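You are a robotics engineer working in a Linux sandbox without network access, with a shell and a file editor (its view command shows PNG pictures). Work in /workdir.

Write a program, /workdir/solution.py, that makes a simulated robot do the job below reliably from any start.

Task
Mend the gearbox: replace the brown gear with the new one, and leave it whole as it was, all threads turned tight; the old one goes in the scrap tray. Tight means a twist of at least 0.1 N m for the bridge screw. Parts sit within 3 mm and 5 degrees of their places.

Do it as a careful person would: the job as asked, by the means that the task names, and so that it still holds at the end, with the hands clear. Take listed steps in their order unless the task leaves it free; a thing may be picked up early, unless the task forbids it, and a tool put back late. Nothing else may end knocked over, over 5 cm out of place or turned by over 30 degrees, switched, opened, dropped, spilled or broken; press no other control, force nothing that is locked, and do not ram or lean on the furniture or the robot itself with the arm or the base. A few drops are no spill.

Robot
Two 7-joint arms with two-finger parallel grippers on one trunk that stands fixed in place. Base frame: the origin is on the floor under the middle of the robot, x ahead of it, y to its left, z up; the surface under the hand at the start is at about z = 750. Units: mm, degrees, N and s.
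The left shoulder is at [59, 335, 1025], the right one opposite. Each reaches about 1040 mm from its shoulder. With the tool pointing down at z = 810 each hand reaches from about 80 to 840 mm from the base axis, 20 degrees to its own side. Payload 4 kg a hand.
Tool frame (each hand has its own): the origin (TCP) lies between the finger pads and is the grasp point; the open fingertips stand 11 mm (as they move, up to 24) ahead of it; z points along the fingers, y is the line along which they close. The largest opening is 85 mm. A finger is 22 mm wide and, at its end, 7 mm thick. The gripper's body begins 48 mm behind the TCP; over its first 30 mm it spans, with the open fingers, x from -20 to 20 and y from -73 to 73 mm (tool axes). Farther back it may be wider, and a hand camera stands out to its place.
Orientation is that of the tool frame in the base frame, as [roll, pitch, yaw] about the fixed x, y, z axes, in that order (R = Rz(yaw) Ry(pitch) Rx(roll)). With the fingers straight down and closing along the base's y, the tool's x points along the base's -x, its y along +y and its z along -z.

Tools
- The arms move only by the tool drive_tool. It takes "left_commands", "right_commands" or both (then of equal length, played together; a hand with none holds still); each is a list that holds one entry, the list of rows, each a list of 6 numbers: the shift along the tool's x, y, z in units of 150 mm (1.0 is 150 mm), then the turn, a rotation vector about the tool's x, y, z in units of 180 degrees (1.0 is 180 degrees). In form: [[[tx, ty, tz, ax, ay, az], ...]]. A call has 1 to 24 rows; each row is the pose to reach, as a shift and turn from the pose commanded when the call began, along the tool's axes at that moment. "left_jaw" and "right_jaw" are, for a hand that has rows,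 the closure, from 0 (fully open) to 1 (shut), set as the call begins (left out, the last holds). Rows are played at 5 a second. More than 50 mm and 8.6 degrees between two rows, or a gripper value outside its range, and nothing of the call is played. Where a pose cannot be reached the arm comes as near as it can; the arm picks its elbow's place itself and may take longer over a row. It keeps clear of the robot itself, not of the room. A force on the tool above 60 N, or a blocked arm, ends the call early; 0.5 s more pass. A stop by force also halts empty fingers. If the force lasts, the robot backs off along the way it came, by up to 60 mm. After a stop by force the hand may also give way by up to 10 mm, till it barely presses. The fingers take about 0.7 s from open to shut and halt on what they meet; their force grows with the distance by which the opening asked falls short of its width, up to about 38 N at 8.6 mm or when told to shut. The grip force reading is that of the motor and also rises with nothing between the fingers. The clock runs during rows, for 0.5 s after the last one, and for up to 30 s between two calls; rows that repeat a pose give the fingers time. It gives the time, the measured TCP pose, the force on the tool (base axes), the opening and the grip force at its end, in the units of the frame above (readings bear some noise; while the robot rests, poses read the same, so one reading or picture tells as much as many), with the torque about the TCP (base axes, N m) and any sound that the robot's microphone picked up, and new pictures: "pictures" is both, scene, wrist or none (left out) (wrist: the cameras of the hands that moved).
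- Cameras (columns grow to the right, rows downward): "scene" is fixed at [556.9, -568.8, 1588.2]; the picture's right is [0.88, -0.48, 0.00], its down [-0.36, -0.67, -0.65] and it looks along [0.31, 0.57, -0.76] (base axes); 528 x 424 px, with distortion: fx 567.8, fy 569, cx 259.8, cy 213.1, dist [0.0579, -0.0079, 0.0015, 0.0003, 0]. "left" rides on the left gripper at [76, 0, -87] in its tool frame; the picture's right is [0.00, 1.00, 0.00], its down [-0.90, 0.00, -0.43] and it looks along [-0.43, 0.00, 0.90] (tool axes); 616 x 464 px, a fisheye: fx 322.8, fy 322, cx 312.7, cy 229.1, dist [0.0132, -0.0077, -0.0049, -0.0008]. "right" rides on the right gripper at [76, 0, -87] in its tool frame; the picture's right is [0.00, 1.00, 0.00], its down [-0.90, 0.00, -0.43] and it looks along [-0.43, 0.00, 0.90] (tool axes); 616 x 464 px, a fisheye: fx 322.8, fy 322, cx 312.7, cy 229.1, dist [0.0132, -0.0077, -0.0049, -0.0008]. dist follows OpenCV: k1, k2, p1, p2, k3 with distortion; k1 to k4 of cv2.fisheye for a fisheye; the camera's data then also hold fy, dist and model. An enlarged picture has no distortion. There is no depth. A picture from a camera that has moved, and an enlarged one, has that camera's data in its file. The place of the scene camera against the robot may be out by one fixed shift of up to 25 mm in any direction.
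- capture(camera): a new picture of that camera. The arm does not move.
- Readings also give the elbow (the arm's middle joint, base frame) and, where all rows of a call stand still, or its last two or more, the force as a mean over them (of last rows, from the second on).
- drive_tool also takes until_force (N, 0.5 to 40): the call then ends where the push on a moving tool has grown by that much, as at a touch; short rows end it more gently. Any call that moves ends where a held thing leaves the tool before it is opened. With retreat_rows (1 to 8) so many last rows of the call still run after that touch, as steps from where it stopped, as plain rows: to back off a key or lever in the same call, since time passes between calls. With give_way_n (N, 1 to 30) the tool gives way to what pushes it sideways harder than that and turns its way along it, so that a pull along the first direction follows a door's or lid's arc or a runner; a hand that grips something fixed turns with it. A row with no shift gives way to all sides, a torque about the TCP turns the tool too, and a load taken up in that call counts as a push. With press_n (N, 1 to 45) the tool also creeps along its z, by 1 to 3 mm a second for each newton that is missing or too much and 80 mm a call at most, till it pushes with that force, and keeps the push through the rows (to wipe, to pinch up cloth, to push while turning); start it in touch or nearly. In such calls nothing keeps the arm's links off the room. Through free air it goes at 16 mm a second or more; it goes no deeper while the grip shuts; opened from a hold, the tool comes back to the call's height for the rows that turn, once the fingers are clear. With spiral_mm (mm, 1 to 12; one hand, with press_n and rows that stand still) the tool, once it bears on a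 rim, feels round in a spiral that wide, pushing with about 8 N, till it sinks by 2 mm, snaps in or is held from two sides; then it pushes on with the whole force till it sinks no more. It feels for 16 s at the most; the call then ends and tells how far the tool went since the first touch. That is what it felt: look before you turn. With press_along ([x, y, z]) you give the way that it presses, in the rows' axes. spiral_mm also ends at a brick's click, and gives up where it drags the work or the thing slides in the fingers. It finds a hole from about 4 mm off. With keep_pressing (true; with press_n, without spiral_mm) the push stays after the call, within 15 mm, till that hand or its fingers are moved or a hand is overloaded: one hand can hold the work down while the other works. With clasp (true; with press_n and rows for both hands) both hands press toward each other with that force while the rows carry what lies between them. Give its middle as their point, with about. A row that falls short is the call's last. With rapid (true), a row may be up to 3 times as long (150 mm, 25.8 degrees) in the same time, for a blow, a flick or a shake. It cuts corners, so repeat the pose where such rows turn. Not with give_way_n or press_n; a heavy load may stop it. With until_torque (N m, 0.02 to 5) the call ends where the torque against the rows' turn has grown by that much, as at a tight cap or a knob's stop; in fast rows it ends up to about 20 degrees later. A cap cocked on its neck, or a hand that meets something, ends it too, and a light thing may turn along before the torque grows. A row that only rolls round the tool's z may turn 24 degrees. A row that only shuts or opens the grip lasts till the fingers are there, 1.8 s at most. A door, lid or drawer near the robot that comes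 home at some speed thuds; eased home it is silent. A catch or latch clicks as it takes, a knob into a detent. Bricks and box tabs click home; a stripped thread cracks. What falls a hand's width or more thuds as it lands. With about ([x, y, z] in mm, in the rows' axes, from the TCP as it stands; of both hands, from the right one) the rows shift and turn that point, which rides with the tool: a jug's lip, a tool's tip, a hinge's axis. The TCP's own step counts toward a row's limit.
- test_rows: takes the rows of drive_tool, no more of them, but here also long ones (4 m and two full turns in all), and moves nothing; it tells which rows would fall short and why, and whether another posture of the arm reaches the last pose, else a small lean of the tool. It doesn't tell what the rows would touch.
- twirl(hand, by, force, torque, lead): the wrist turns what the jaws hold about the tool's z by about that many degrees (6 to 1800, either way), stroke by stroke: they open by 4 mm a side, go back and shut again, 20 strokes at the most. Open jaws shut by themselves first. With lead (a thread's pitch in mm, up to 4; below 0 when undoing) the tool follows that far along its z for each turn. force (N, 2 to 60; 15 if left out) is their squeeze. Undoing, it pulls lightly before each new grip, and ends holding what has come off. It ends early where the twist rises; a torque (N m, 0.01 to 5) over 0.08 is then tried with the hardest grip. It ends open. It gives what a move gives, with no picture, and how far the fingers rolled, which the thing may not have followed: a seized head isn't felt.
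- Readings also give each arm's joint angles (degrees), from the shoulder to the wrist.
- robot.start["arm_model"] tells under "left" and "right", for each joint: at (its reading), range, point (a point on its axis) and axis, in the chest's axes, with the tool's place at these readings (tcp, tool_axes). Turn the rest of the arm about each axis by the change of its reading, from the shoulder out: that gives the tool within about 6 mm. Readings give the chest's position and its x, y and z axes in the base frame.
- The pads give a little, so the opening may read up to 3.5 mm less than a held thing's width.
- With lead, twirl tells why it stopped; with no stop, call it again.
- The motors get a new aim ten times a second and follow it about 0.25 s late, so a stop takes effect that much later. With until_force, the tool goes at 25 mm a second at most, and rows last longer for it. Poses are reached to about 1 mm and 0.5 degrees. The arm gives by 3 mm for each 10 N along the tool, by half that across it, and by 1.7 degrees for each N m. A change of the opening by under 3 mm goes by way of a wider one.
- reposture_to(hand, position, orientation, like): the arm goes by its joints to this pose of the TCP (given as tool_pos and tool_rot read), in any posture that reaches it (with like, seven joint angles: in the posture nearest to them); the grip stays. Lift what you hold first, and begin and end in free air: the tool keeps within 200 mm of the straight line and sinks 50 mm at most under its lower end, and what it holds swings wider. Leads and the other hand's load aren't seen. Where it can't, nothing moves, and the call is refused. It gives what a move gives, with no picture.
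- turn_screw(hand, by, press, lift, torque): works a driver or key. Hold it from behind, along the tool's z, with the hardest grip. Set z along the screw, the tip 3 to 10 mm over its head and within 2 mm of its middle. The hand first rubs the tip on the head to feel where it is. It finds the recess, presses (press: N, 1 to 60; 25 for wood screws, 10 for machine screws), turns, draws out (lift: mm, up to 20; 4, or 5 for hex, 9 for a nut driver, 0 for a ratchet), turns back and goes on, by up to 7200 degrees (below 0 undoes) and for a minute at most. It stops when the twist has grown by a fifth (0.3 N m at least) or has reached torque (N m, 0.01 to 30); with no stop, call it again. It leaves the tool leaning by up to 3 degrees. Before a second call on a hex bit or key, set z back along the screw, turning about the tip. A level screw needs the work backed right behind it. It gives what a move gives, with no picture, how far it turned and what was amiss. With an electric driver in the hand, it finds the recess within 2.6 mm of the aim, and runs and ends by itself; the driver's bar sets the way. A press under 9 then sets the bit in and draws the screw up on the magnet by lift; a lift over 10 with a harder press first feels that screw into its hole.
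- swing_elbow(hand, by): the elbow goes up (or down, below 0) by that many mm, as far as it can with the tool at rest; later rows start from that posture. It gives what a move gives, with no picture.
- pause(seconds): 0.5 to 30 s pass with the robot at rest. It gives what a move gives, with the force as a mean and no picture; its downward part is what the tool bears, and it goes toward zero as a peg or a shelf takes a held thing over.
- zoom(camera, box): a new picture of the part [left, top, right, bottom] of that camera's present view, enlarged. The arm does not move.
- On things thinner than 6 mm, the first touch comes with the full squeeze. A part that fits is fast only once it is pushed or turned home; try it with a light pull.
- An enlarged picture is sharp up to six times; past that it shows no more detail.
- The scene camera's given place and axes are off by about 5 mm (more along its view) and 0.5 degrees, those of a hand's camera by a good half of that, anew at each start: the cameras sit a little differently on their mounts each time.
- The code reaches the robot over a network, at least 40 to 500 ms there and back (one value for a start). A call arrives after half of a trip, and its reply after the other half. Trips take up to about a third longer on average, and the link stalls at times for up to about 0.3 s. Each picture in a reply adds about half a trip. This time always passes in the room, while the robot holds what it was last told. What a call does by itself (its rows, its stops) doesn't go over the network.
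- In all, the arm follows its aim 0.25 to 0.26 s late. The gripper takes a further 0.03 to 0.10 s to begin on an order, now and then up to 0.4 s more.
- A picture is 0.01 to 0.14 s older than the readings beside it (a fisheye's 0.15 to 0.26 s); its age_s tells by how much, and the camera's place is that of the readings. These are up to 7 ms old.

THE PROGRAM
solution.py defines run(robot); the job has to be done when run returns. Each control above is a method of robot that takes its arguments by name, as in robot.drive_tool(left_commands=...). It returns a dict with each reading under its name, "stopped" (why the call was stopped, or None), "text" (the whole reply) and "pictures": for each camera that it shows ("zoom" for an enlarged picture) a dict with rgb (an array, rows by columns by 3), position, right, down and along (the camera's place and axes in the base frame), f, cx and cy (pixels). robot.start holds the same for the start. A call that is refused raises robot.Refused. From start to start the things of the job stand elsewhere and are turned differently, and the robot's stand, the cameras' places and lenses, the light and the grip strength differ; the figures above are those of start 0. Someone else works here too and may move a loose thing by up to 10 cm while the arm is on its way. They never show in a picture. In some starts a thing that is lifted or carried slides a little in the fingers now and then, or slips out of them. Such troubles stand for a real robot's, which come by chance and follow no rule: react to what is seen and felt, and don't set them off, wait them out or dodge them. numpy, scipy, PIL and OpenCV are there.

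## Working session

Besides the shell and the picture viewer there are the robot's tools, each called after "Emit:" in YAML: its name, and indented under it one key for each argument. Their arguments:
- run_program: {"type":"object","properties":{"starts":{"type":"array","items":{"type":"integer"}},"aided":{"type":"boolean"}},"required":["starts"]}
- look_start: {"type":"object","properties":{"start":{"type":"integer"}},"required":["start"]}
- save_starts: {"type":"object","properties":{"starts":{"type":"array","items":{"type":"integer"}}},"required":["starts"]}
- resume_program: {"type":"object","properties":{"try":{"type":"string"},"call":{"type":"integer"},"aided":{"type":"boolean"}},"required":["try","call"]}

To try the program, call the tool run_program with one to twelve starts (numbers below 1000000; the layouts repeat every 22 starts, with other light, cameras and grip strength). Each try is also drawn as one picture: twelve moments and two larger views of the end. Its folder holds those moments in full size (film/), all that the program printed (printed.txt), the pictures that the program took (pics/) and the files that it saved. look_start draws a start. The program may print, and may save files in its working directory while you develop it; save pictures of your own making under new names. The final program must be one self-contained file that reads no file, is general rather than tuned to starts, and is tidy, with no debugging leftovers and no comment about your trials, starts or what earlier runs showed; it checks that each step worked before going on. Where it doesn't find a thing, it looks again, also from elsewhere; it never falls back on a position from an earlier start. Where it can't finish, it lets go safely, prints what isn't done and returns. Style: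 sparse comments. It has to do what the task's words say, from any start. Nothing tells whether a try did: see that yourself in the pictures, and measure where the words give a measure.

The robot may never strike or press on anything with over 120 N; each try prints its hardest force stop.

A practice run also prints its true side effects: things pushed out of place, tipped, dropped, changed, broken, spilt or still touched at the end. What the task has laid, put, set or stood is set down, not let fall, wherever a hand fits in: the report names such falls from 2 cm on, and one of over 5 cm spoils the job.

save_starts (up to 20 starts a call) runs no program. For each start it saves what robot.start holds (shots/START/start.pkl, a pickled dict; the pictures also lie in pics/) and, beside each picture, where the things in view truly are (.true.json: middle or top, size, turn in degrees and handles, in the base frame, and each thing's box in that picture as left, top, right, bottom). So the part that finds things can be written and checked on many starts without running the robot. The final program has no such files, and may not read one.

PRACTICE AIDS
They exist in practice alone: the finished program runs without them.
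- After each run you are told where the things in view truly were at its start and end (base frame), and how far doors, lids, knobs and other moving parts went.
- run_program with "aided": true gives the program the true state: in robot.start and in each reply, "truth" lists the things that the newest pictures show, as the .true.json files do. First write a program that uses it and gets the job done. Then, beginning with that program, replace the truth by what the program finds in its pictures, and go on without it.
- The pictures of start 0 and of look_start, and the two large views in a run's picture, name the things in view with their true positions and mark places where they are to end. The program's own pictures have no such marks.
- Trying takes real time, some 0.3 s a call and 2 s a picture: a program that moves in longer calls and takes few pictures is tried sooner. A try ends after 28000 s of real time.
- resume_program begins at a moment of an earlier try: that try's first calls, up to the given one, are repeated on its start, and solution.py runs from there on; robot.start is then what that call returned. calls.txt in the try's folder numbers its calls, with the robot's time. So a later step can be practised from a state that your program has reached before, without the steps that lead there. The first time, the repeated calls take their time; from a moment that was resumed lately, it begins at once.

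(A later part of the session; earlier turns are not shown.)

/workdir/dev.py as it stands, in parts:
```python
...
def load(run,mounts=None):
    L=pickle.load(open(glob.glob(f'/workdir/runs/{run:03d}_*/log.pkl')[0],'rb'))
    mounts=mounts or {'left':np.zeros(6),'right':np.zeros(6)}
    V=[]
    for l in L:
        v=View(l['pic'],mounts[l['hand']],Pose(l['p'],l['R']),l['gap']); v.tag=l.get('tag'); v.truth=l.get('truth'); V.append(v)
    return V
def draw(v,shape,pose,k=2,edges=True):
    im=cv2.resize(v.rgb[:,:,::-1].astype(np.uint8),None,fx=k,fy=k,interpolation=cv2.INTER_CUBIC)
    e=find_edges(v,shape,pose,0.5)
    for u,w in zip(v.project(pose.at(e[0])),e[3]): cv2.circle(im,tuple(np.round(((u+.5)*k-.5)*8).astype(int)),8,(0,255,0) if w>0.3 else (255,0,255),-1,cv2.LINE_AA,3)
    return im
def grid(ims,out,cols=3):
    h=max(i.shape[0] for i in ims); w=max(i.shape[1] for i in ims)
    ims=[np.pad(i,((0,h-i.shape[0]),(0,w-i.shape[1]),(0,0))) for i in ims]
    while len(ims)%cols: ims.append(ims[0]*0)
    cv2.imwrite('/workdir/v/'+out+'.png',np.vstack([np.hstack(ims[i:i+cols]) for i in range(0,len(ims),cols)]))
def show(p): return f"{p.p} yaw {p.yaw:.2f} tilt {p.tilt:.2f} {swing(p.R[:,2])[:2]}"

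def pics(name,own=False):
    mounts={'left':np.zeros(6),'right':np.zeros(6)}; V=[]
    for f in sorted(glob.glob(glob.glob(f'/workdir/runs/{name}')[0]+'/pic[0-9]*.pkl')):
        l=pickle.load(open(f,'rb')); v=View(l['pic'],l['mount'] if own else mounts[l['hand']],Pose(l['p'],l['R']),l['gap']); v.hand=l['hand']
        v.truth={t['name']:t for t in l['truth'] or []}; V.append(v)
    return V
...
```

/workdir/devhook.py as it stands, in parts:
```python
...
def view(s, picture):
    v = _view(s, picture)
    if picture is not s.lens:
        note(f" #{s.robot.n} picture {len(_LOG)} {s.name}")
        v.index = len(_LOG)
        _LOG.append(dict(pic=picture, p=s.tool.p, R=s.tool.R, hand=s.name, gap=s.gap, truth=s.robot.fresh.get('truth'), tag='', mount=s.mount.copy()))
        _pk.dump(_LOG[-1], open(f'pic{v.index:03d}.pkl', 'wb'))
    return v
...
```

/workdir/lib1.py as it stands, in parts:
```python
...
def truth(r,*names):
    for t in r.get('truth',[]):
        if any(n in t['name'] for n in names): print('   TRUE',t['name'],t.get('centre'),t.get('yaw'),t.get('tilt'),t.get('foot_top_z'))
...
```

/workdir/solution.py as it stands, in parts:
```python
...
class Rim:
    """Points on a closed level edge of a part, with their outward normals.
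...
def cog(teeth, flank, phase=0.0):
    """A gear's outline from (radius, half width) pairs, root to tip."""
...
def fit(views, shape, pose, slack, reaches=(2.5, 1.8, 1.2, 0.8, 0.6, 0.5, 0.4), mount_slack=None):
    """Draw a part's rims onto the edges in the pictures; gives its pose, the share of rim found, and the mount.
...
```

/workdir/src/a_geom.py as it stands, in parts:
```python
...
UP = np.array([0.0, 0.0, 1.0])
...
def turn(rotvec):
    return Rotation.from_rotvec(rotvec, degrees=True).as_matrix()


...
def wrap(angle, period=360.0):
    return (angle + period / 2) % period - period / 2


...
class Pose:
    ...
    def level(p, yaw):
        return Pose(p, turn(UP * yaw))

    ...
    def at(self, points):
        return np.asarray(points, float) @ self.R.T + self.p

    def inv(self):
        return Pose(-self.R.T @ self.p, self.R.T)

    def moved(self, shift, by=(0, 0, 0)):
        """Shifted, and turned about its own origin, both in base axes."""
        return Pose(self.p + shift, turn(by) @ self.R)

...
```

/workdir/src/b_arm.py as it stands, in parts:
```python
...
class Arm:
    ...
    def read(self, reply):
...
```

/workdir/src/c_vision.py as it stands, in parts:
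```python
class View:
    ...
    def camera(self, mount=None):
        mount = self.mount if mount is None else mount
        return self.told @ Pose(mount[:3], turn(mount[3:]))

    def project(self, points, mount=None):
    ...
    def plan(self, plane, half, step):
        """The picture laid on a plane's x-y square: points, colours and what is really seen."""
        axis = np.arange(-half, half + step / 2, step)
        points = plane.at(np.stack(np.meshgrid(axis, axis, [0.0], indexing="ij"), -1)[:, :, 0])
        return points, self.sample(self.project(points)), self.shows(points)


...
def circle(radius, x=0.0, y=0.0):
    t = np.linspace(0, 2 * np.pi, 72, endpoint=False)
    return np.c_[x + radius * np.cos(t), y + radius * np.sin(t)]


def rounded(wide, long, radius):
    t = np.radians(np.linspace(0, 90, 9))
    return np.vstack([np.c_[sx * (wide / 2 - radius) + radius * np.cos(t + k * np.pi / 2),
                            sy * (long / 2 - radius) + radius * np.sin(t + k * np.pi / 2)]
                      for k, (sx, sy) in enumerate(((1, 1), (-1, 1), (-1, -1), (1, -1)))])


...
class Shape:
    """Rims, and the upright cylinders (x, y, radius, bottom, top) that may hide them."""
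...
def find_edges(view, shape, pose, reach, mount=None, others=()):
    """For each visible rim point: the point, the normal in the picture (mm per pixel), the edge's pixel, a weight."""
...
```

View /workdir/v/a.png

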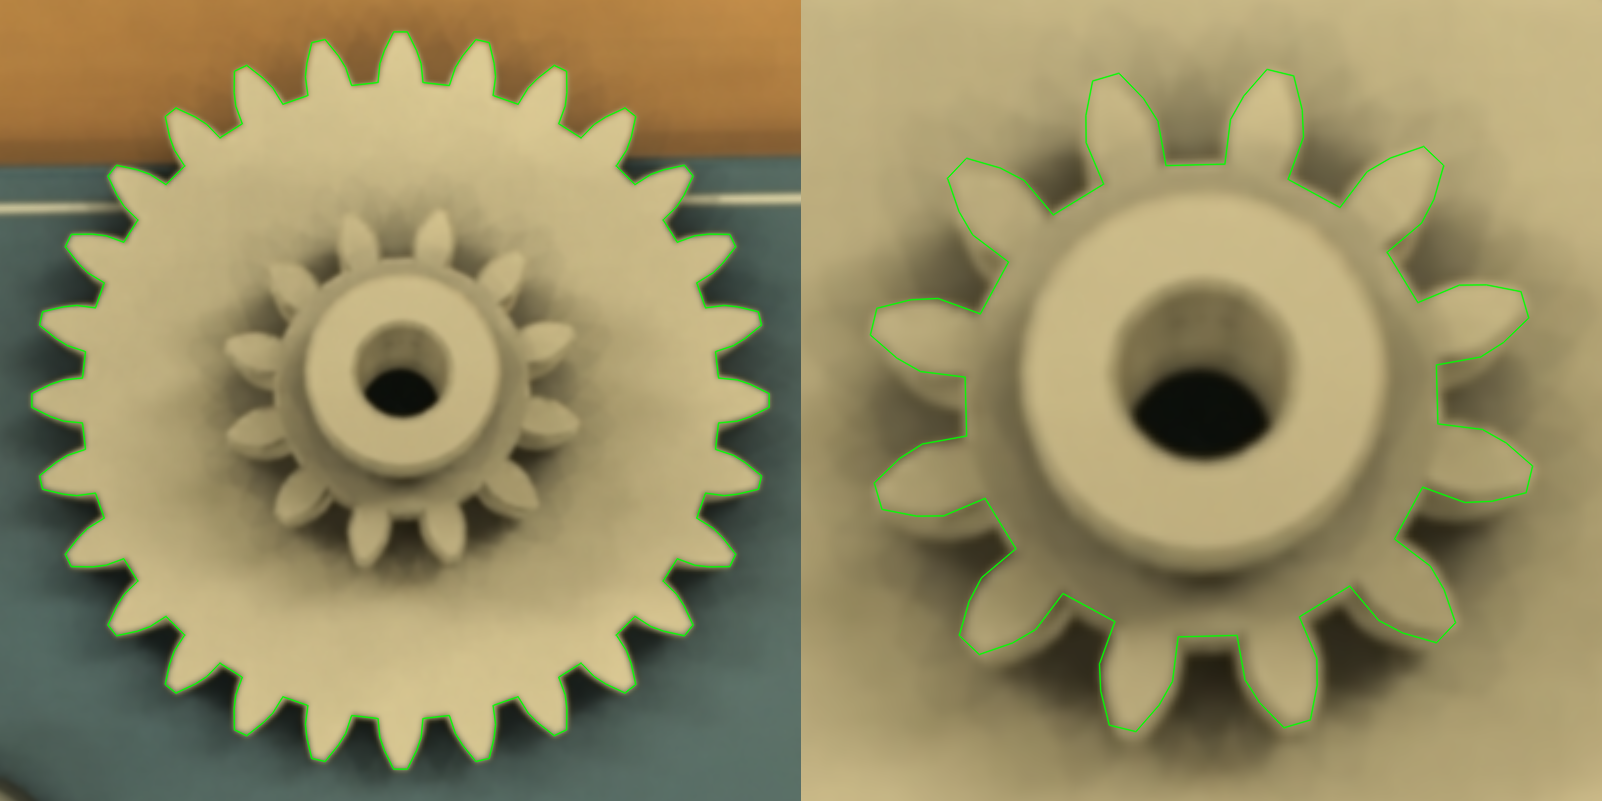

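```bash
cd /workdir; cat > src/d_parts.py <<'E'
# The gearbox's own frame: origin in the middle of the bridge's top, y along the bridge towards the motor.
SCREWS = (72.0, -72.0)
MOTOR_SHAFT, MIDDLE_AXLE, OUTPUT_AXLE = 44.0, 4.0, -34.0
PLATE_TOP, AXLE_TOP = -39.0, -1.0
PINION_FLANK = ((9.5, 1.3), (11.3, 1.5), (12.3, 1.2), (13.5, 0.55))
WHEEL_FLANK = np.array(((-2.5, 1.8), (-1.0, 1.65), (0.0, 1.3), (1.5, 0.55)))
RED, BRIGHT = np.array([1.0, -1.0, 0.0]), np.array([0.3, 0.3, 0.4])

BRIDGE = Shape(
    [Rim(rounded(21.9, 162.0, 6.3), -0.1, 2, RED, 5.2)]
    + [Rim(circle(3.2, 0, y), 0, 1, RED, hole=True) for y in (MIDDLE_AXLE, OUTPUT_AXLE)],
    [(0, y, 6.5, 0, 10) for y in SCREWS] + [(0, y, 8.5, 0, 12) for y in (21, 30, 39)]
    + [(0, y, 12.5, -6, 0) for y in range(-70, 71, 5)])
PLATE = Rim(rounded(71.7, 171.7, 5.0), PLATE_TOP - 0.2, 2, np.array([1.0, 0.0, 0.0]), None)
WHEELS = [(0, MIDDLE_AXLE, 30, -37, -29), (0, OUTPUT_AXLE, 28, -27, -19)]
GEARBOX = Shape(BRIDGE.rims + [PLATE], BRIDGE.cylinders + WHEELS)
FRAME = Shape(
    [PLATE] + [Rim(circle(3.0, 0, y), -6, 1, -RED + BRIGHT, hole=True) for y in SCREWS],
    [(0, y, 6.5, PLATE_TOP, -6) for y in SCREWS] + [(0, y, 3.5, PLATE_TOP, AXLE_TOP) for y in (MIDDLE_AXLE, OUTPUT_AXLE)])


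class Gear(Shape):
    """A spur gear of module 2; the origin lies at the foot of its bore, with a tooth on the x axis."""

    def __init__(self, name, teeth, tint, hub, height, pinion):
        self.name, self.teeth, self.tint, self.height, self.pinion = name, teeth, np.array(tint), height, pinion
        self.radius, self.face = teeth + 1.5, 8.0
        self.wheel = Rim(cog(teeth, WHEEL_FLANK + [teeth, 0]), self.face, 1.2, self.tint, None)
        self.top = [Rim(circle(hub - 0.1), height, 0.6), Rim(circle(3.5), height, 0.5, hole=True)]
        cylinders = [(0, 0, self.radius + 0.5, 0, self.face), (0, 0, hub, self.face, height)]
        if pinion:
            cylinders.append((0, 0, 13.6, self.face, pinion))
        super().__init__([self.wheel] + self.top, cylinders)
        self.plain = Shape(self.rims, cylinders)
        if pinion:
            self.rims.append(Rim(cog(12, PINION_FLANK), pinion, 0.9, None, None))


NEW = Gear("new gear", 28, BRIGHT, 7.0, 30.0, 20.0)
OLD = Gear("brown gear", 28, RED, 7.0, 30.0, 20.0)
BLUE = Gear("blue gear", 26, (-1.0, 0.0, 1.0), 10.0, 20.0, None)


def tooth_rings(view, plane, half, teeth, tint):
    """How much each point of a plane looks like the middle of a ring of teeth; the angle is teeth times their phase."""
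    points, colours, seen = view.plan(plane, half + teeth + 2, 1.0)
    image = (colours @ tint).astype(np.float32)
    image = np.clip(image - cv2.GaussianBlur(image, (0, 0), 2.0), -20, 20) * seen
    axis = np.arange(-teeth - 2, teeth + 3)
    z = axis[:, None] + 1j * axis
    ring = np.clip(2 - abs(abs(z) - teeth + 0.4), 0, 1)
    wave = ring * np.exp(1j * teeth * np.angle(z))

    def over(picture, kernel):
        return cv2.filter2D(picture, -1, kernel.astype(np.float32))[teeth + 2:-teeth - 2, teeth + 2:-teeth - 2]

    answer = over(image, wave.real) + 1j * over(image, wave.imag)
    return points[teeth + 2:-teeth - 2, teeth + 2:-teeth - 2], answer / np.sqrt(over(image ** 2 + 4, ring) * ring.sum())


def best_ring(view, plane, half, teeth, tint):
    points, score = tooth_rings(view, plane, half, teeth, tint)
    i = np.unravel_index(abs(score).argmax(), score.shape)
    return abs(score[i]), Pose(points[i], plane.R @ turn(UP * np.degrees(np.angle(score[i])) / teeth))


def tilts(most, step=7.0):
    """Turns that spread an axis evenly over a cone."""
    return [np.zeros(3)] + [k * step * np.array([np.cos(t), np.sin(t), 0]) for k in range(1, int(most / step) + 1)
                            for t in np.arange(6 * k) * np.pi / (3 * k)]


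def locate_gear(views, gear, guess, half=6.0, most=0.0, slack=(3, 3, 3, 4, 4, 4), others=()):
    """A gear's pose and the share of its rims found, from a guess up to half (mm) and most (degrees) off."""
    face = Pose(UP * gear.face)
    starts = [best_ring(views[0], (guess @ face).moved(0, by), half, gear.teeth, gear.tint) for by in tilts(most)]
    top = max(score for score, _ in starts)
    fits = [fit(views, gear.plain, ring @ face.inv(), slack, (2.0, 1.4, 1.0, 0.6), others=others)[:2]
            for score, ring in starts if score > 0.6 * top]
    pose, share = max(fits, key=lambda f: f[1], default=(guess, 0.0))
    if gear.pinion:
        phase = (pose.inv() @ best_ring(views[0], pose @ Pose(UP * gear.pinion), 0, 12, BRIGHT)[1]).yaw
        pose = pose @ Pose.level((0, 0, 0), min(np.arange(-3, 4) * 360 / 28, key=lambda a: abs(wrap(a - phase, 30))))
    return fit(views, gear, pose, slack, (0.8, 0.6, 0.5, 0.4), others=others)[:2]
E
cat > t5.py <<'E'
from dev import *
import time
ims=[]
def survey(views,C):
    q,s,m=fit(views,GEARBOX,Pose.level([*C,849],0),[10,10,10,0,0,5],(6,5,4,3,2,1.5,1,.7,.5,.4,.4),[2,2,4,.15,.15,.03]); views[0].mount[:]=m
    print('survey',show(q),round(s,2),m); return q
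for n,C in (('010_start2',(696,78)),('010_start17',(696,-122)),('010_start19',(646,-22)),('010_start14',(646,-72))):
    V=pics(n); survey(V[1:4] if '14' not in n else V[2:5],C); survey(V[8:11],C)
    t=V[6].truth['new gear']; print(t['centre'],t['yaw']%90,t['tilt'])
    for i in (0,5):
      for z in (760,768):
        t0=time.time(); pts,sc=tooth_rings(V[i],Pose([C[0]+30,C[1]-150,z]),220,28,BRIGHT); a=abs(sc); o=[]
        for k in range(3):
            j=np.unravel_index(a.argmax(),a.shape); o+=[pts[j][:2],round(float(a[j]),2)]; a[np.linalg.norm(pts-pts[j],axis=2)<25]=0
        print('   ',i,z,*o,round(time.time()-t0,2))
    for vs in ([V[6]],[V[7]],[V[6],V[7]]):
        t0=time.time(); p,s=locate_gear(vs,NEW,Pose([t['centre'][0]+3,t['centre'][1]-2,756]),12,21,(3,3,5,4,4,4)); print('  ',show(p),p.at([0,0,15]),round(p.yaw%90,1),round(s,2),round(time.time()-t0,2))
    ims.append(draw(V[7],NEW,p,1))
grid(ims,'a',2)
E
python t5.py
```

```text
survey [696.2   78.53 848.78] yaw 0.28 tilt 0.00 [0. 0.] 0.79 [-0.03 -0.94  2.81 -0.09  0.15  0.01]
survey [697.05  76.45 847.12] yaw -0.32 tilt 0.00 [0. 0.] 0.84 [ 0.2   2.86 -4.32 -0.15 -0.34 -0.01]
[749.0, -130.0, 773.0] 76.0 0
    0 760 [ 753. -130.] 0.57 [ 769. -183.] 0.21 [759. -76.] 0.2 0.3
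    0 768 [ 749. -129.] 0.6 [ 765. -181.] 0.21 [756. -75.] 0.21 0.32
    5 760 [ 749. -131.] 0.61 [ 717. -242.] 0.27 [ 684. -231.] 0.23 0.32
    5 768 [ 748. -131.] 0.57 [ 717. -239.] 0.27 [ 684. -228.] 0.22 0.34
   [ 748.88 -129.91  759.17] yaw -13.33 tilt 0.44 [-0.06  0.44] [ 749.   -129.9   774.17] 76.7 0.88 0.67
   [ 749.6  -129.77  759.44] yaw -13.34 tilt 0.25 [-0.21  0.14] [ 749.64 -129.71  774.44] 76.7 0.9 0.64
   [ 749.36 -129.87  757.58] yaw -13.33 tilt 0.52 [-0.3   0.43] [ 749.47 -129.79  772.58] 76.7 0.66 0.98
survey [ 696.39 -122.28  848.06] yaw -0.13 tilt 0.00 [0. 0.] 0.78 [-1.9  -2.19 -4.38  0.09  0.19  0.  ]
survey [ 694.75 -121.79  847.34] yaw -0.24 tilt 0.00 [0. 0.] 0.86 [ 0.33 -1.11  2.43 -0.15  0.3  -0.  ]
[744.0, -274.0, 773.0] 32.0 0
    0 760 [ 747. -277.] 0.35 [ 588. -113.] 0.13 [ 558. -119.] 0.13 0.27
    0 768 [ 743. -272.] 0.36 [ 589. -111.] 0.14 [ 761. -290.] 0.13 0.26
    5 760 [ 745. -274.] 0.63 [ 724. -223.] 0.25 [ 763. -222.] 0.25 0.25
    5 768 [ 744. -275.] 0.66 [ 730. -222.] 0.27 [ 717. -438.] 0.26 0.25
   [ 744.17 -274.67  758.51] yaw 32.22 tilt 0.07 [ 0.04 -0.06] [ 744.15 -274.68  773.51] 32.2 0.84 0.65
   [ 744.18 -274.16  758.66] yaw 32.21 tilt 0.17 [-0.04  0.16] [ 744.22 -274.15  773.66] 32.2 0.84 0.74
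   [ 744.17 -274.22  758.64] yaw 32.23 tilt 0.37 [0.35 0.11] [ 744.2  -274.31  773.64] 32.2 0.66 0.96
survey [646.46 -22.61 848.49] yaw -0.05 tilt 0.00 [0. 0.] 0.83 [ 0.4   1.99 -5.31 -0.31  0.09 -0.  ]
survey [645.1  -22.89 847.3 ] yaw -0.29 tilt 0.00 [0. 0.] 0.81 [ 0.98  0.77  4.55 -0.29 -0.12 -0.  ]
[726.0, -305.0, 772.0] 5.0 15
    0 760 [ 733. -307.] 0.25 [513. -28.] 0.21 [535. -13.] 0.21 0.32
    0 768 [ 730. -302.] 0.26 [536. -14.] 0.23 [ 698. -259.] 0.22 0.32
    5 760 [ 727. -310.] 0.37 [ 667. -342.] 0.25 [ 776. -297.] 0.22 0.27
    5 768 [ 727. -304.] 0.33 [ 667. -339.] 0.25 [ 677. -280.] 0.23 0.29
   [ 722.62 -305.68  758.22] yaw 4.82 tilt 14.54 [-0.15 14.54] [ 726.39 -305.64  772.74] 4.8 0.85 0.68
   [ 722.62 -305.75  757.97] yaw 4.81 tilt 14.63 [-0.26 14.63] [ 726.41 -305.68  772.48] 4.8 0.87 0.68
   [ 722.64 -305.72  758.02] yaw 4.81 tilt 14.57 [-0.21 14.57] [ 726.41 -305.66  772.54] 4.8 0.86 1.05
survey [645.89 -71.66 846.53] yaw -0.29 tilt 0.00 [0. 0.] 0.7 [-1.63 -1.15  5.18  0.21  0.08 -0.02]
survey [646.54 -70.8  847.91] yaw 0.02 tilt 0.00 [0. 0.] 0.86 [ 2.35 -2.54  2.5  -0.21 -0.19 -0.01]
[738.0, -77.0, 770.0] 18.0 10
    0 760 [741. -75.] 0.34 [539. -62.] 0.22 [ 756. -236.] 0.21 0.3
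    0 768 [737. -74.] 0.31 [540. -62.] 0.23 [ 805. -259.] 0.22 0.29
    5 760 [ 667. -390.] 0.25 [ 633. -380.] 0.22 [738. -78.] 0.21 0.28
    5 768 [ 667. -387.] 0.26 [ 634. -377.] 0.22 [735. -82.] 0.21 0.28
   [735.16 -76.84 754.12] yaw 17.78 tilt 9.98 [0.06 9.98] [737.76 -76.85 768.9 ] 17.8 0.87 0.7
   [734.77 -76.94 754.16] yaw 17.78 tilt 10.01 [ 0.03 10.01] [737.38 -76.95 768.93] 17.8 0.87 0.75
   [734.85 -76.91 754.8 ] yaw 17.80 tilt 10.19 [ 0.02 10.19] [737.51 -76.91 769.56] 17.8 0.79 1.15
```

View /workdir/v/a.png

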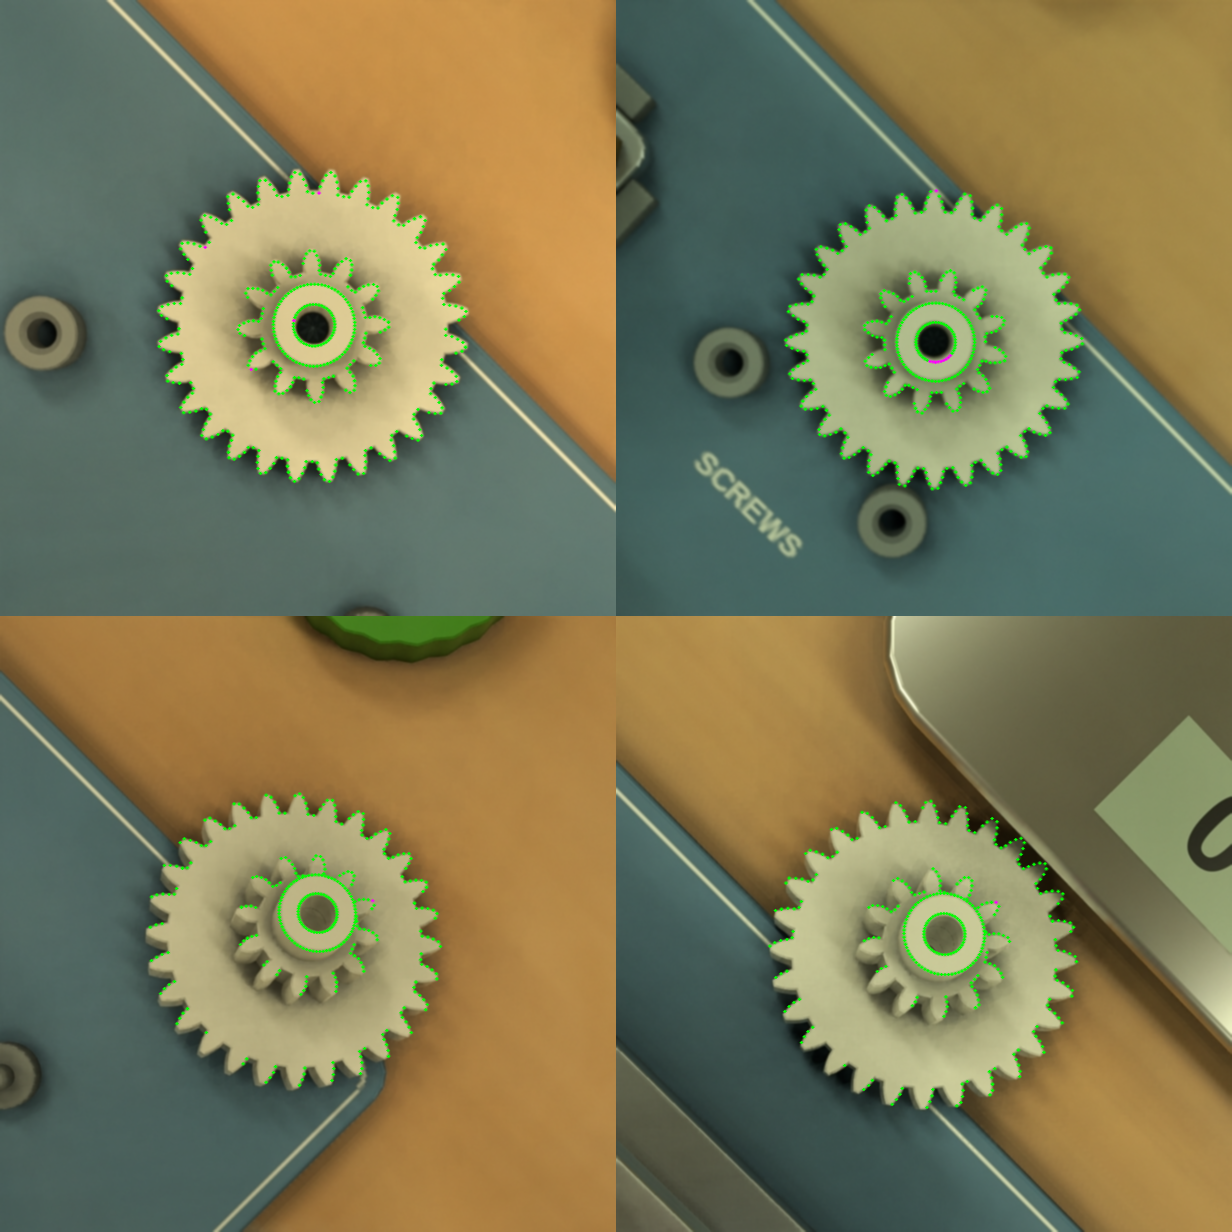

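```bash
cd /workdir; cat > t6.py <<'E'
from dev import *
M={'left':np.zeros(6),'right':np.zeros(6)}
V7=load(7,M);V8=load(8,M);V9=load(9,M)
G=Pose.level([646,-22,849],0)
q,s,m=fit([V7[1],V7[3],V7[5]],GEARBOX,G,[1,1,.1,0,0,1],(6,5,4,3,2,1.5,1,.7,.5,.4,.4),[2,2,4,.15,.15,.03]); M['right'][:]=m; print(show(q),s,m)
q,s,m=fit([V8[2],V8[3],V8[4]],GEARBOX,G,[1,1,.1,0,0,1],(6,5,4,3,2,1.5,1,.7,.5,.4,.4),[2,2,4,.15,.15,.03]); M['left'][:]=m; print(show(q),s,m)
ims=[]
for v in (V8[9],V8[10],V8[11],V9[0],V9[1],V9[4],V9[5],V9[7],V9[8],V9[9]):
    p,s,_=fit([v],FRAME,G,[2,2,1,0,0,1]); print(v.tag,show(p),round(s,2))
    if v is V9[7]: ims.append(draw(v,FRAME,p,1)); F=p
for v in (V8[10],V8[11]):
    for g,y,z in ((BLUE,-34,-27),(OLD,4,-37)):
        p,s=locate_gear([v],g,G@Pose([0,y,z])); print(g.name,show(p),round(s,2))
        if v is V8[11]: ims.append(draw(v,g,p,1))
for v,g,y,z in ((V9[0],BLUE,-34,-27),(V9[1],BLUE,-34,5),(V9[4],OLD,4,-37),(V9[5],OLD,4,5)):
    p,s=locate_gear([v],g,G@Pose([0,y,z]),5,7); print(g.name,show(p),round(s,2),'in tool',(v.tool.inv()@p).p)
    if z==5: ims.append(draw(v,g,p,1))
for v in (V8[9],V9[7]):
  for z in (-33,-31,-29,-27,-25):
    s,p=best_ring(v,F@Pose([0,44,z]),2,12,np.array([1,0,-1.])); print(z,round(s,2),p.p-F.p,round(p.yaw,1))
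Y=Shape([Rim(cog(12,PINION_FLANK),0,.9,np.array([1,0,-1.]),None)])
p,s,_=fit([V9[7]],Y,best_ring(V9[7],F@Pose([0,44,-29]),2,12,np.array([1,0,-1.]))[1],[2,2,4,0,0,4]); print(show(F.inv()@p),s)
ims.append(draw(V9[7],Y,p,2)[300:916,100:716])
grid(ims,'a',3)
E
python t6.py
```

```text
[645.3  -21.97 849.01] yaw -0.21 tilt 0.00 [0. 0.] 0.8312513136632045 [ 1.59 -0.29 -4.49 -0.16  0.    0.  ]
[646.33 -20.59 849.  ] yaw 0.01 tilt 0.00 [0. 0.] 0.8345641208303853 [-0.    0.59 -4.36 -0.33  0.38  0.01]
open [646.4  -20.94 849.17] yaw 0.04 tilt 0.00 [0. 0.] 0.9
open [646.46 -20.94 848.89] yaw 0.01 tilt 0.00 [0. 0.] 0.96
side [645.45 -21.47 848.79] yaw -0.10 tilt 0.00 [0. 0.] 0.13
blue_in [646.6  -21.17 849.32] yaw 0.04 tilt 0.00 [0. 0.] 0.9
blue_held [646.15 -21.15 849.16] yaw 0.06 tilt 0.00 [0. 0.] 0.81
brown_in [646.86 -22.   849.09] yaw 0.07 tilt 0.00 [0. 0.] 0.96
brown_held [646.47 -22.   848.9 ] yaw 0.06 tilt 0.00 [0. 0.] 0.76
bare [646.35 -20.97 848.88] yaw 0.07 tilt 0.00 [0. 0.] 0.9
bare [646.21 -22.   848.26] yaw -0.00 tilt 0.00 [0. 0.] 0.98
side [645.07 -22.   848.78] yaw -0.00 tilt 0.00 [0. 0.] 0.26
blue gear [646.27 -54.37 823.45] yaw 3.42 tilt 0.92 [-0.82  0.43] 0.78
brown gear [646.22 -16.52 813.37] yaw -6.34 tilt 0.55 [-0.5   0.23] 0.6
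blue gear [644.14 -54.27 823.25] yaw 3.17 tilt 0.42 [-0.42  0.05] 0.73
brown gear [643.88 -16.63 813.48] yaw -6.66 tilt 0.45 [-0.45 -0.05] 0.52
blue gear [646.73 -55.43 823.46] yaw 4.86 tilt 0.72 [0.21 0.69] 0.75 in tool [-2.96 -1.52 34.25]
blue gear [647.   -55.65 855.38] yaw 4.72 tilt 0.75 [0.68 0.32] 0.74 in tool [-3.24 -1.61 34.98]
brown gear [647.05 -16.56 812.99] yaw -6.76 tilt 0.52 [0.17 0.49] 0.66 in tool [-2.86 -1.72 34.12]
brown gear [646.76 -16.42 854.58] yaw -6.76 tilt 0.60 [0.3  0.52] 0.63 in tool [-2.73 -1.27 34.05]
-33 0.62 [ -0.06  46.   -33.  ] 0.1
-31 0.65 [ -0.06  45.   -31.  ] 0.1
-29 0.62 [ -0.06  45.   -29.  ] 0.1
-27 0.65 [ -0.06  44.   -27.  ] 0.1
-25 0.6 [ -0.06  44.   -25.  ] 0.1
-33 0.66 [ -0.06  45.   -33.  ] 0.0
-31 0.67 [ -0.06  45.   -31.  ] 0.0
-29 0.64 [ -0.06  44.   -29.  ] 0.1
-27 0.66 [ -0.06  44.   -27.  ] 0.0
-25 0.62 [ -0.06  43.   -25.  ] 0.1
[  0.04  44.46 -29.38] yaw 0.00 tilt 0.00 [0. 0.] 0.8532506969615054
```

View /workdir/v/a.png

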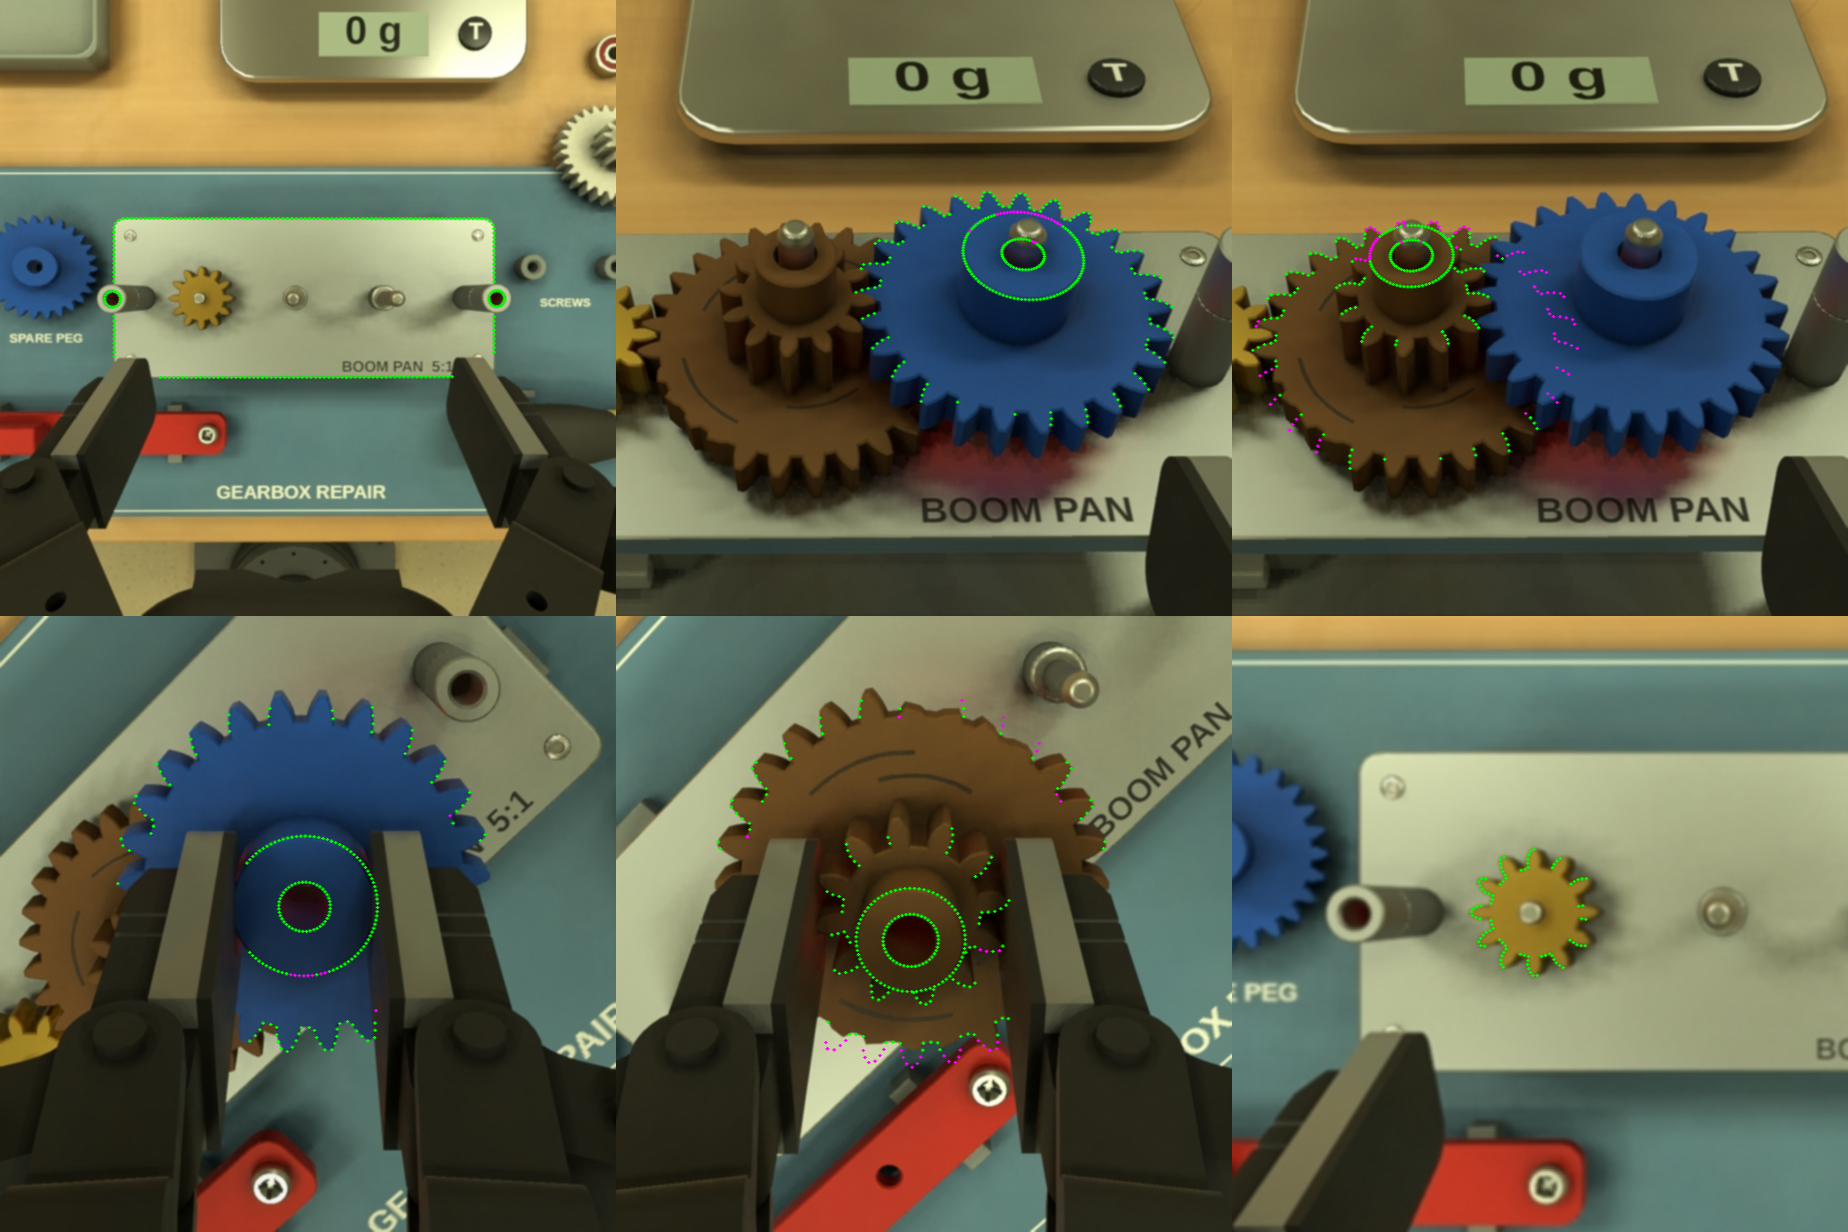

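```bash
cd /workdir; cat > t7.py <<'E'
from dev import *
M={'left':np.array([0,.59,-4.36,-.33,.38,0]),'right':np.array([1.59,-.29,-4.49,-.16,0,0])}
V8=load(8,M);V9=load(9,M); G=Pose.level([646,-22,849],0)
cases=[(V8[10],BLUE,G@Pose([0,-34,-27]),822),(V8[11],BLUE,G@Pose([0,-34,-27]),822),(V9[0],BLUE,G@Pose([0,-34,-27]),822.3)]
for n,C in (('010_start2',(696,78)),('010_start17',(696,-122))):
    V=pics(n); q,s,m=fit(V[1:4],GEARBOX,Pose.level([*C,849],0),[10,10,10,0,0,5],(6,5,4,3,2,1.5,1,.7,.5,.4,.4),[2,2,4,.15,.15,.03]); V[1].mount[:]=m
    t=V[6].truth['new gear']['centre']
    for i in (6,7): cases.append((V[i],NEW,Pose([t[0],t[1],758]),758+q.p[2]-849))
for v,g,guess,z in cases:
    p,s=locate_gear([v],g,guess)
    p,s,_=fit([v],g,Pose.level(p.p+(v.camera().p-p.p)*(z-p.p[2])/(v.camera().p[2]-p.p[2]),p.yaw),[1,1,0,0,0,1],(.6,.5,.4))
    o=[]
    for rim in g.rims:
        loc,n,u,w=find_edges(v,Shape([rim],g.cylinders),p,.6); r=-((v.project(p.at(loc))-u)*n).sum(1); R=np.hypot(*loc[:,:2].T)
        if rim is g.wheel:
            R-=g.teeth; o+=[[round(float(np.median(r[(R>a)&(R<=b)])),2) for a,b in ((-3,-2.45),(-2.45,-1.5),(-1.5,-.5),(-.5,.5),(.5,1.4),(1.4,2))]]
        else: o+=[round(float(np.median(r)),2)]
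    print(g.name,round(s,2),o)
E
python t7.py
```

```text
blue gear 0.69 [[0.27, 0.12, 0.05, 0.06, 0.08, 0.2], -0.09, -0.17]
blue gear 0.67 [[0.13, 0.06, 0.03, 0.01, 0.02, 0.04], 0.08, -0.1]
blue gear 0.65 [[0.3, 0.14, 0.06, 0.06, 0.07, 0.14], 0.09, -0.14]
new gear 0.83 [[0.2, 0.09, 0.03, 0.01, 0.06, 0.15], -0.09, 0.1, -0.01]
new gear 0.8 [[0.25, 0.19, 0.12, 0.1, 0.12, 0.16], 0.02, 0.21, 0.06]
new gear 0.79 [[0.19, 0.15, 0.08, 0.06, 0.08, 0.19], -0.11, 0.23, 0.01]
new gear 0.77 [[0.23, 0.23, 0.14, 0.12, 0.11, 0.16], -0.02, 0.42, 0.06]
```

```bash
cd /workdir; python - <<'E'
s=open('src/d_parts.py').read()
s=s.replace("((-2.5, 1.8), (-1.0, 1.65), (0.0, 1.3), (1.5, 0.55))","((-2.28, 1.87), (-1.0, 1.71), (0.0, 1.36), (1.66, 0.55))").replace("circle(3.5), height","circle(3.45), height")
s+='''

def redness(colours):
    return (colours[..., 0] - colours[..., 1]) / (colours[..., 0] + colours[..., 1] + 10)


def blueness(colours):
    return (colours[..., 2] - colours[..., 0]) / (colours[..., 2] + colours[..., 0] + 10)


def red_oblongs(view, plane, half):
    """Red patches on a plane as (pose with y along the patch, width, length)."""
    points, colours, seen = view.plan(plane, half, 1.0)
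    mask = cv2.morphologyEx(((redness(colours) > 0.42) & seen).astype(np.uint8), cv2.MORPH_OPEN, np.ones((3, 3)))
    count, labels = cv2.connectedComponents(mask)
    found = []
    for label in range(1, count):
        middle, size, angle = cv2.minAreaRect(points[labels == label][:, :2].astype(np.float32))
        if max(size) > 60:
            found.append((Pose.level((*middle, plane.p[2]), angle + 90 * (size[0] > size[1])), *sorted(size)))
    return found


def bare_board(view, plane, half):
    """A plane's points, which of them show the blue-green board, and which are seen at all."""
    points, colours, seen = view.plan(plane, half, 1.0)
    hue = blueness(colours)
    bare = abs(hue - np.percentile(hue[seen], 80)) < 0.11
    return points, cv2.morphologyEx(bare.astype(np.uint8), cv2.MORPH_CLOSE, np.ones((4, 4))) > 0, seen


def find_rests(view, plane, half):
    """The middle between the two bars that the bridge is laid on."""
    points, bare, seen = bare_board(view, plane, half)
    x, y = np.abs(np.mgrid[-22:23, -55:56])
    bars = (x <= 14) & (abs(y - 45) <= 2)
    around = (x <= 20) & (abs(y - 45) <= 9) & ~((x <= 17) & (abs(y - 45) <= 5))
    match = np.minimum(*(cv2.filter2D((where & seen).astype(np.float32), -1, (kernel / kernel.sum()).astype(np.float32),
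                                      borderType=cv2.BORDER_CONSTANT) for where, kernel in ((~bare, bars), (bare, around))))
    return points[match > match.max() - 0.03].mean(0) if match.max() > 0.65 else None


def gear_candidates(view, plane, half, gear):
    """Where a gear may lie, the likeliest place first."""
    points, rings = tooth_rings(view, plane, half, gear.teeth, gear.tint)
    _, colours, seen = view.plan(plane, half, 1.0)
    likeness = gear.likeness(colours).astype(np.float32)
    r = np.hypot(*np.mgrid[-40:41, -40:41])
    inner, outer = ((abs(r - at) < 3).astype(np.float32) for at in (gear.teeth - 7, gear.teeth + 7))
    inside, outside = (cv2.filter2D(likeness, -1, k / k.sum()) for k in (inner, outer))
    spread = np.sqrt(np.maximum(cv2.filter2D(likeness ** 2, -1, inner / inner.sum()) - inside ** 2, 0))
    score = (np.clip(inside - outside - spread, -0.3, 0.4) + cv2.dilate(abs(rings), np.ones((3, 3)))) * seen
    places = []
    while len(places) < 3 and score.max() > 0.33:
        places.append(points[np.unravel_index(score.argmax(), score.shape)])
        score[np.linalg.norm(points - places[-1], axis=2) < 30] = 0
    return places
'''
s=s.replace("def __init__(self, name, teeth, tint, hub, height, pinion):","def __init__(self, name, teeth, tint, likeness, hub, height, pinion):")
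s=s.replace("self.radius, self.face = teeth + 1.5, 8.0","self.radius, self.face, self.likeness = teeth + 1.5, 8.0, likeness\n        self.grip = 26.8 if pinion else 2 * hub")
a=s.index("def redness("); b=s.index("def red_oblongs(")
funcs=s[a:b]; s=s[:a]+s[b:]
funcs+='''def paleness(colours):
    return np.log(np.minimum(colours[..., 0], 1.5 * colours[..., 2]) + 10)


def brownness(colours):
    return -2 * abs(redness(colours) - 0.24) - 0.5 * np.log(colours[..., 0] + 10)


'''
s=s.replace("class Gear(Shape):",funcs+"class Gear(Shape):")
s=s.replace("28, BRIGHT, 7.0","28, BRIGHT, paleness, 7.0").replace("28, RED, 7.0","28, RED, brownness, 7.0").replace("(-1.0, 0.0, 1.0), 10.0","(-1.0, 0.0, 1.0), blueness, 10.0")
open('src/d_parts.py','w').write(s)
E
cat > t8.py <<'E'
from dev import *
ims=[]
for n,C in (('010_start2',(696,78)),('010_start17',(696,-122)),('010_start19',(646,-22)),('010_start14',(646,-72))):
    V=pics(n); G=Pose.level([*C,849],0)
    for a in (V[1:4] if '14' not in n else V[2:5],V[8:11]):
        q,s,m=fit(a,GEARBOX,G,[10,10,10,0,0,5],(6,5,4,3,2,1.5,1,.7,.5,.4,.4),[2,2,4,.15,.15,.03]); a[0].mount[:]=m
    print(n,[(p.p-G.p,round(p.yaw,1),round(w),round(l)) for p,w,l in red_oblongs(V[0],Pose([640,-60,849]),330)])
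    print('  tray',[(p.p-G.p,round(p.yaw,1),round(w),round(l)) for p,w,l in red_oblongs(V[12],G@Pose([-30,180,783-849]),160)])
    r=find_rests(V[12],G@Pose([-30,180,-83]),150); print('  rests',r-G.p if r is not None else None)
    t=V[6].truth['new gear']['centre']
    for i in (0,5): print('  gear',[(p-t)[:2] for p in gear_candidates(V[i],Pose([C[0]+30,C[1]-150,764]),220,NEW)])
    pts,bare,seen=bare_board(V[12],G@Pose([-30,180,-83]),150)
    ims+=[V[12].plan(G@Pose([-30,180,-83]),150,1)[1][::-1,::-1,::-1].astype(np.uint8),np.dstack([bare*255,bare*255,seen*120])[::-1,::-1].astype(np.uint8)]
    yy=np.nonzero(~bare[106,:])[0]-150+180; xx=np.nonzero(~bare[:,137])[0]-180; print('  ',yy[(yy>60)&(yy<190)],xx[(xx>-100)&(xx<-50)][[0,-1]])
grid(ims,'a',4)
E
python t8.py
```

```text
010_start2 [(array([-27., 161.,   0.]), 90.0, 62, 86), (array([-4.32, -0.93,  0.  ]), 1.7, 30, 158)]
  tray [(array([ -5., 261., -66.]), 90.0, 100, 108)]
  rests None
  gear [array([ 1., -1.]), array([ 90., 228.])]
  gear [array([-1., -2.]), array([ 93., 149.]), array([ 93., 116.])]Traceback (most recent call last):
  File "/workdir/t8.py", line 14, in <module>
    yy=np.nonzero(~bare[106,:])[0]-150+180; xx=np.nonzero(~bare[:,137])[0]-180; print('  ',yy[(yy>60)&(yy<190)],xx[(xx>-100)&(xx<-50)][[0,-1]])
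                                                                                                                ~~~~~~~~~~~~~~~~~~~~~~^^^^^^^^
IndexError: index 0 is out of bounds for axis 0 with size 0
```

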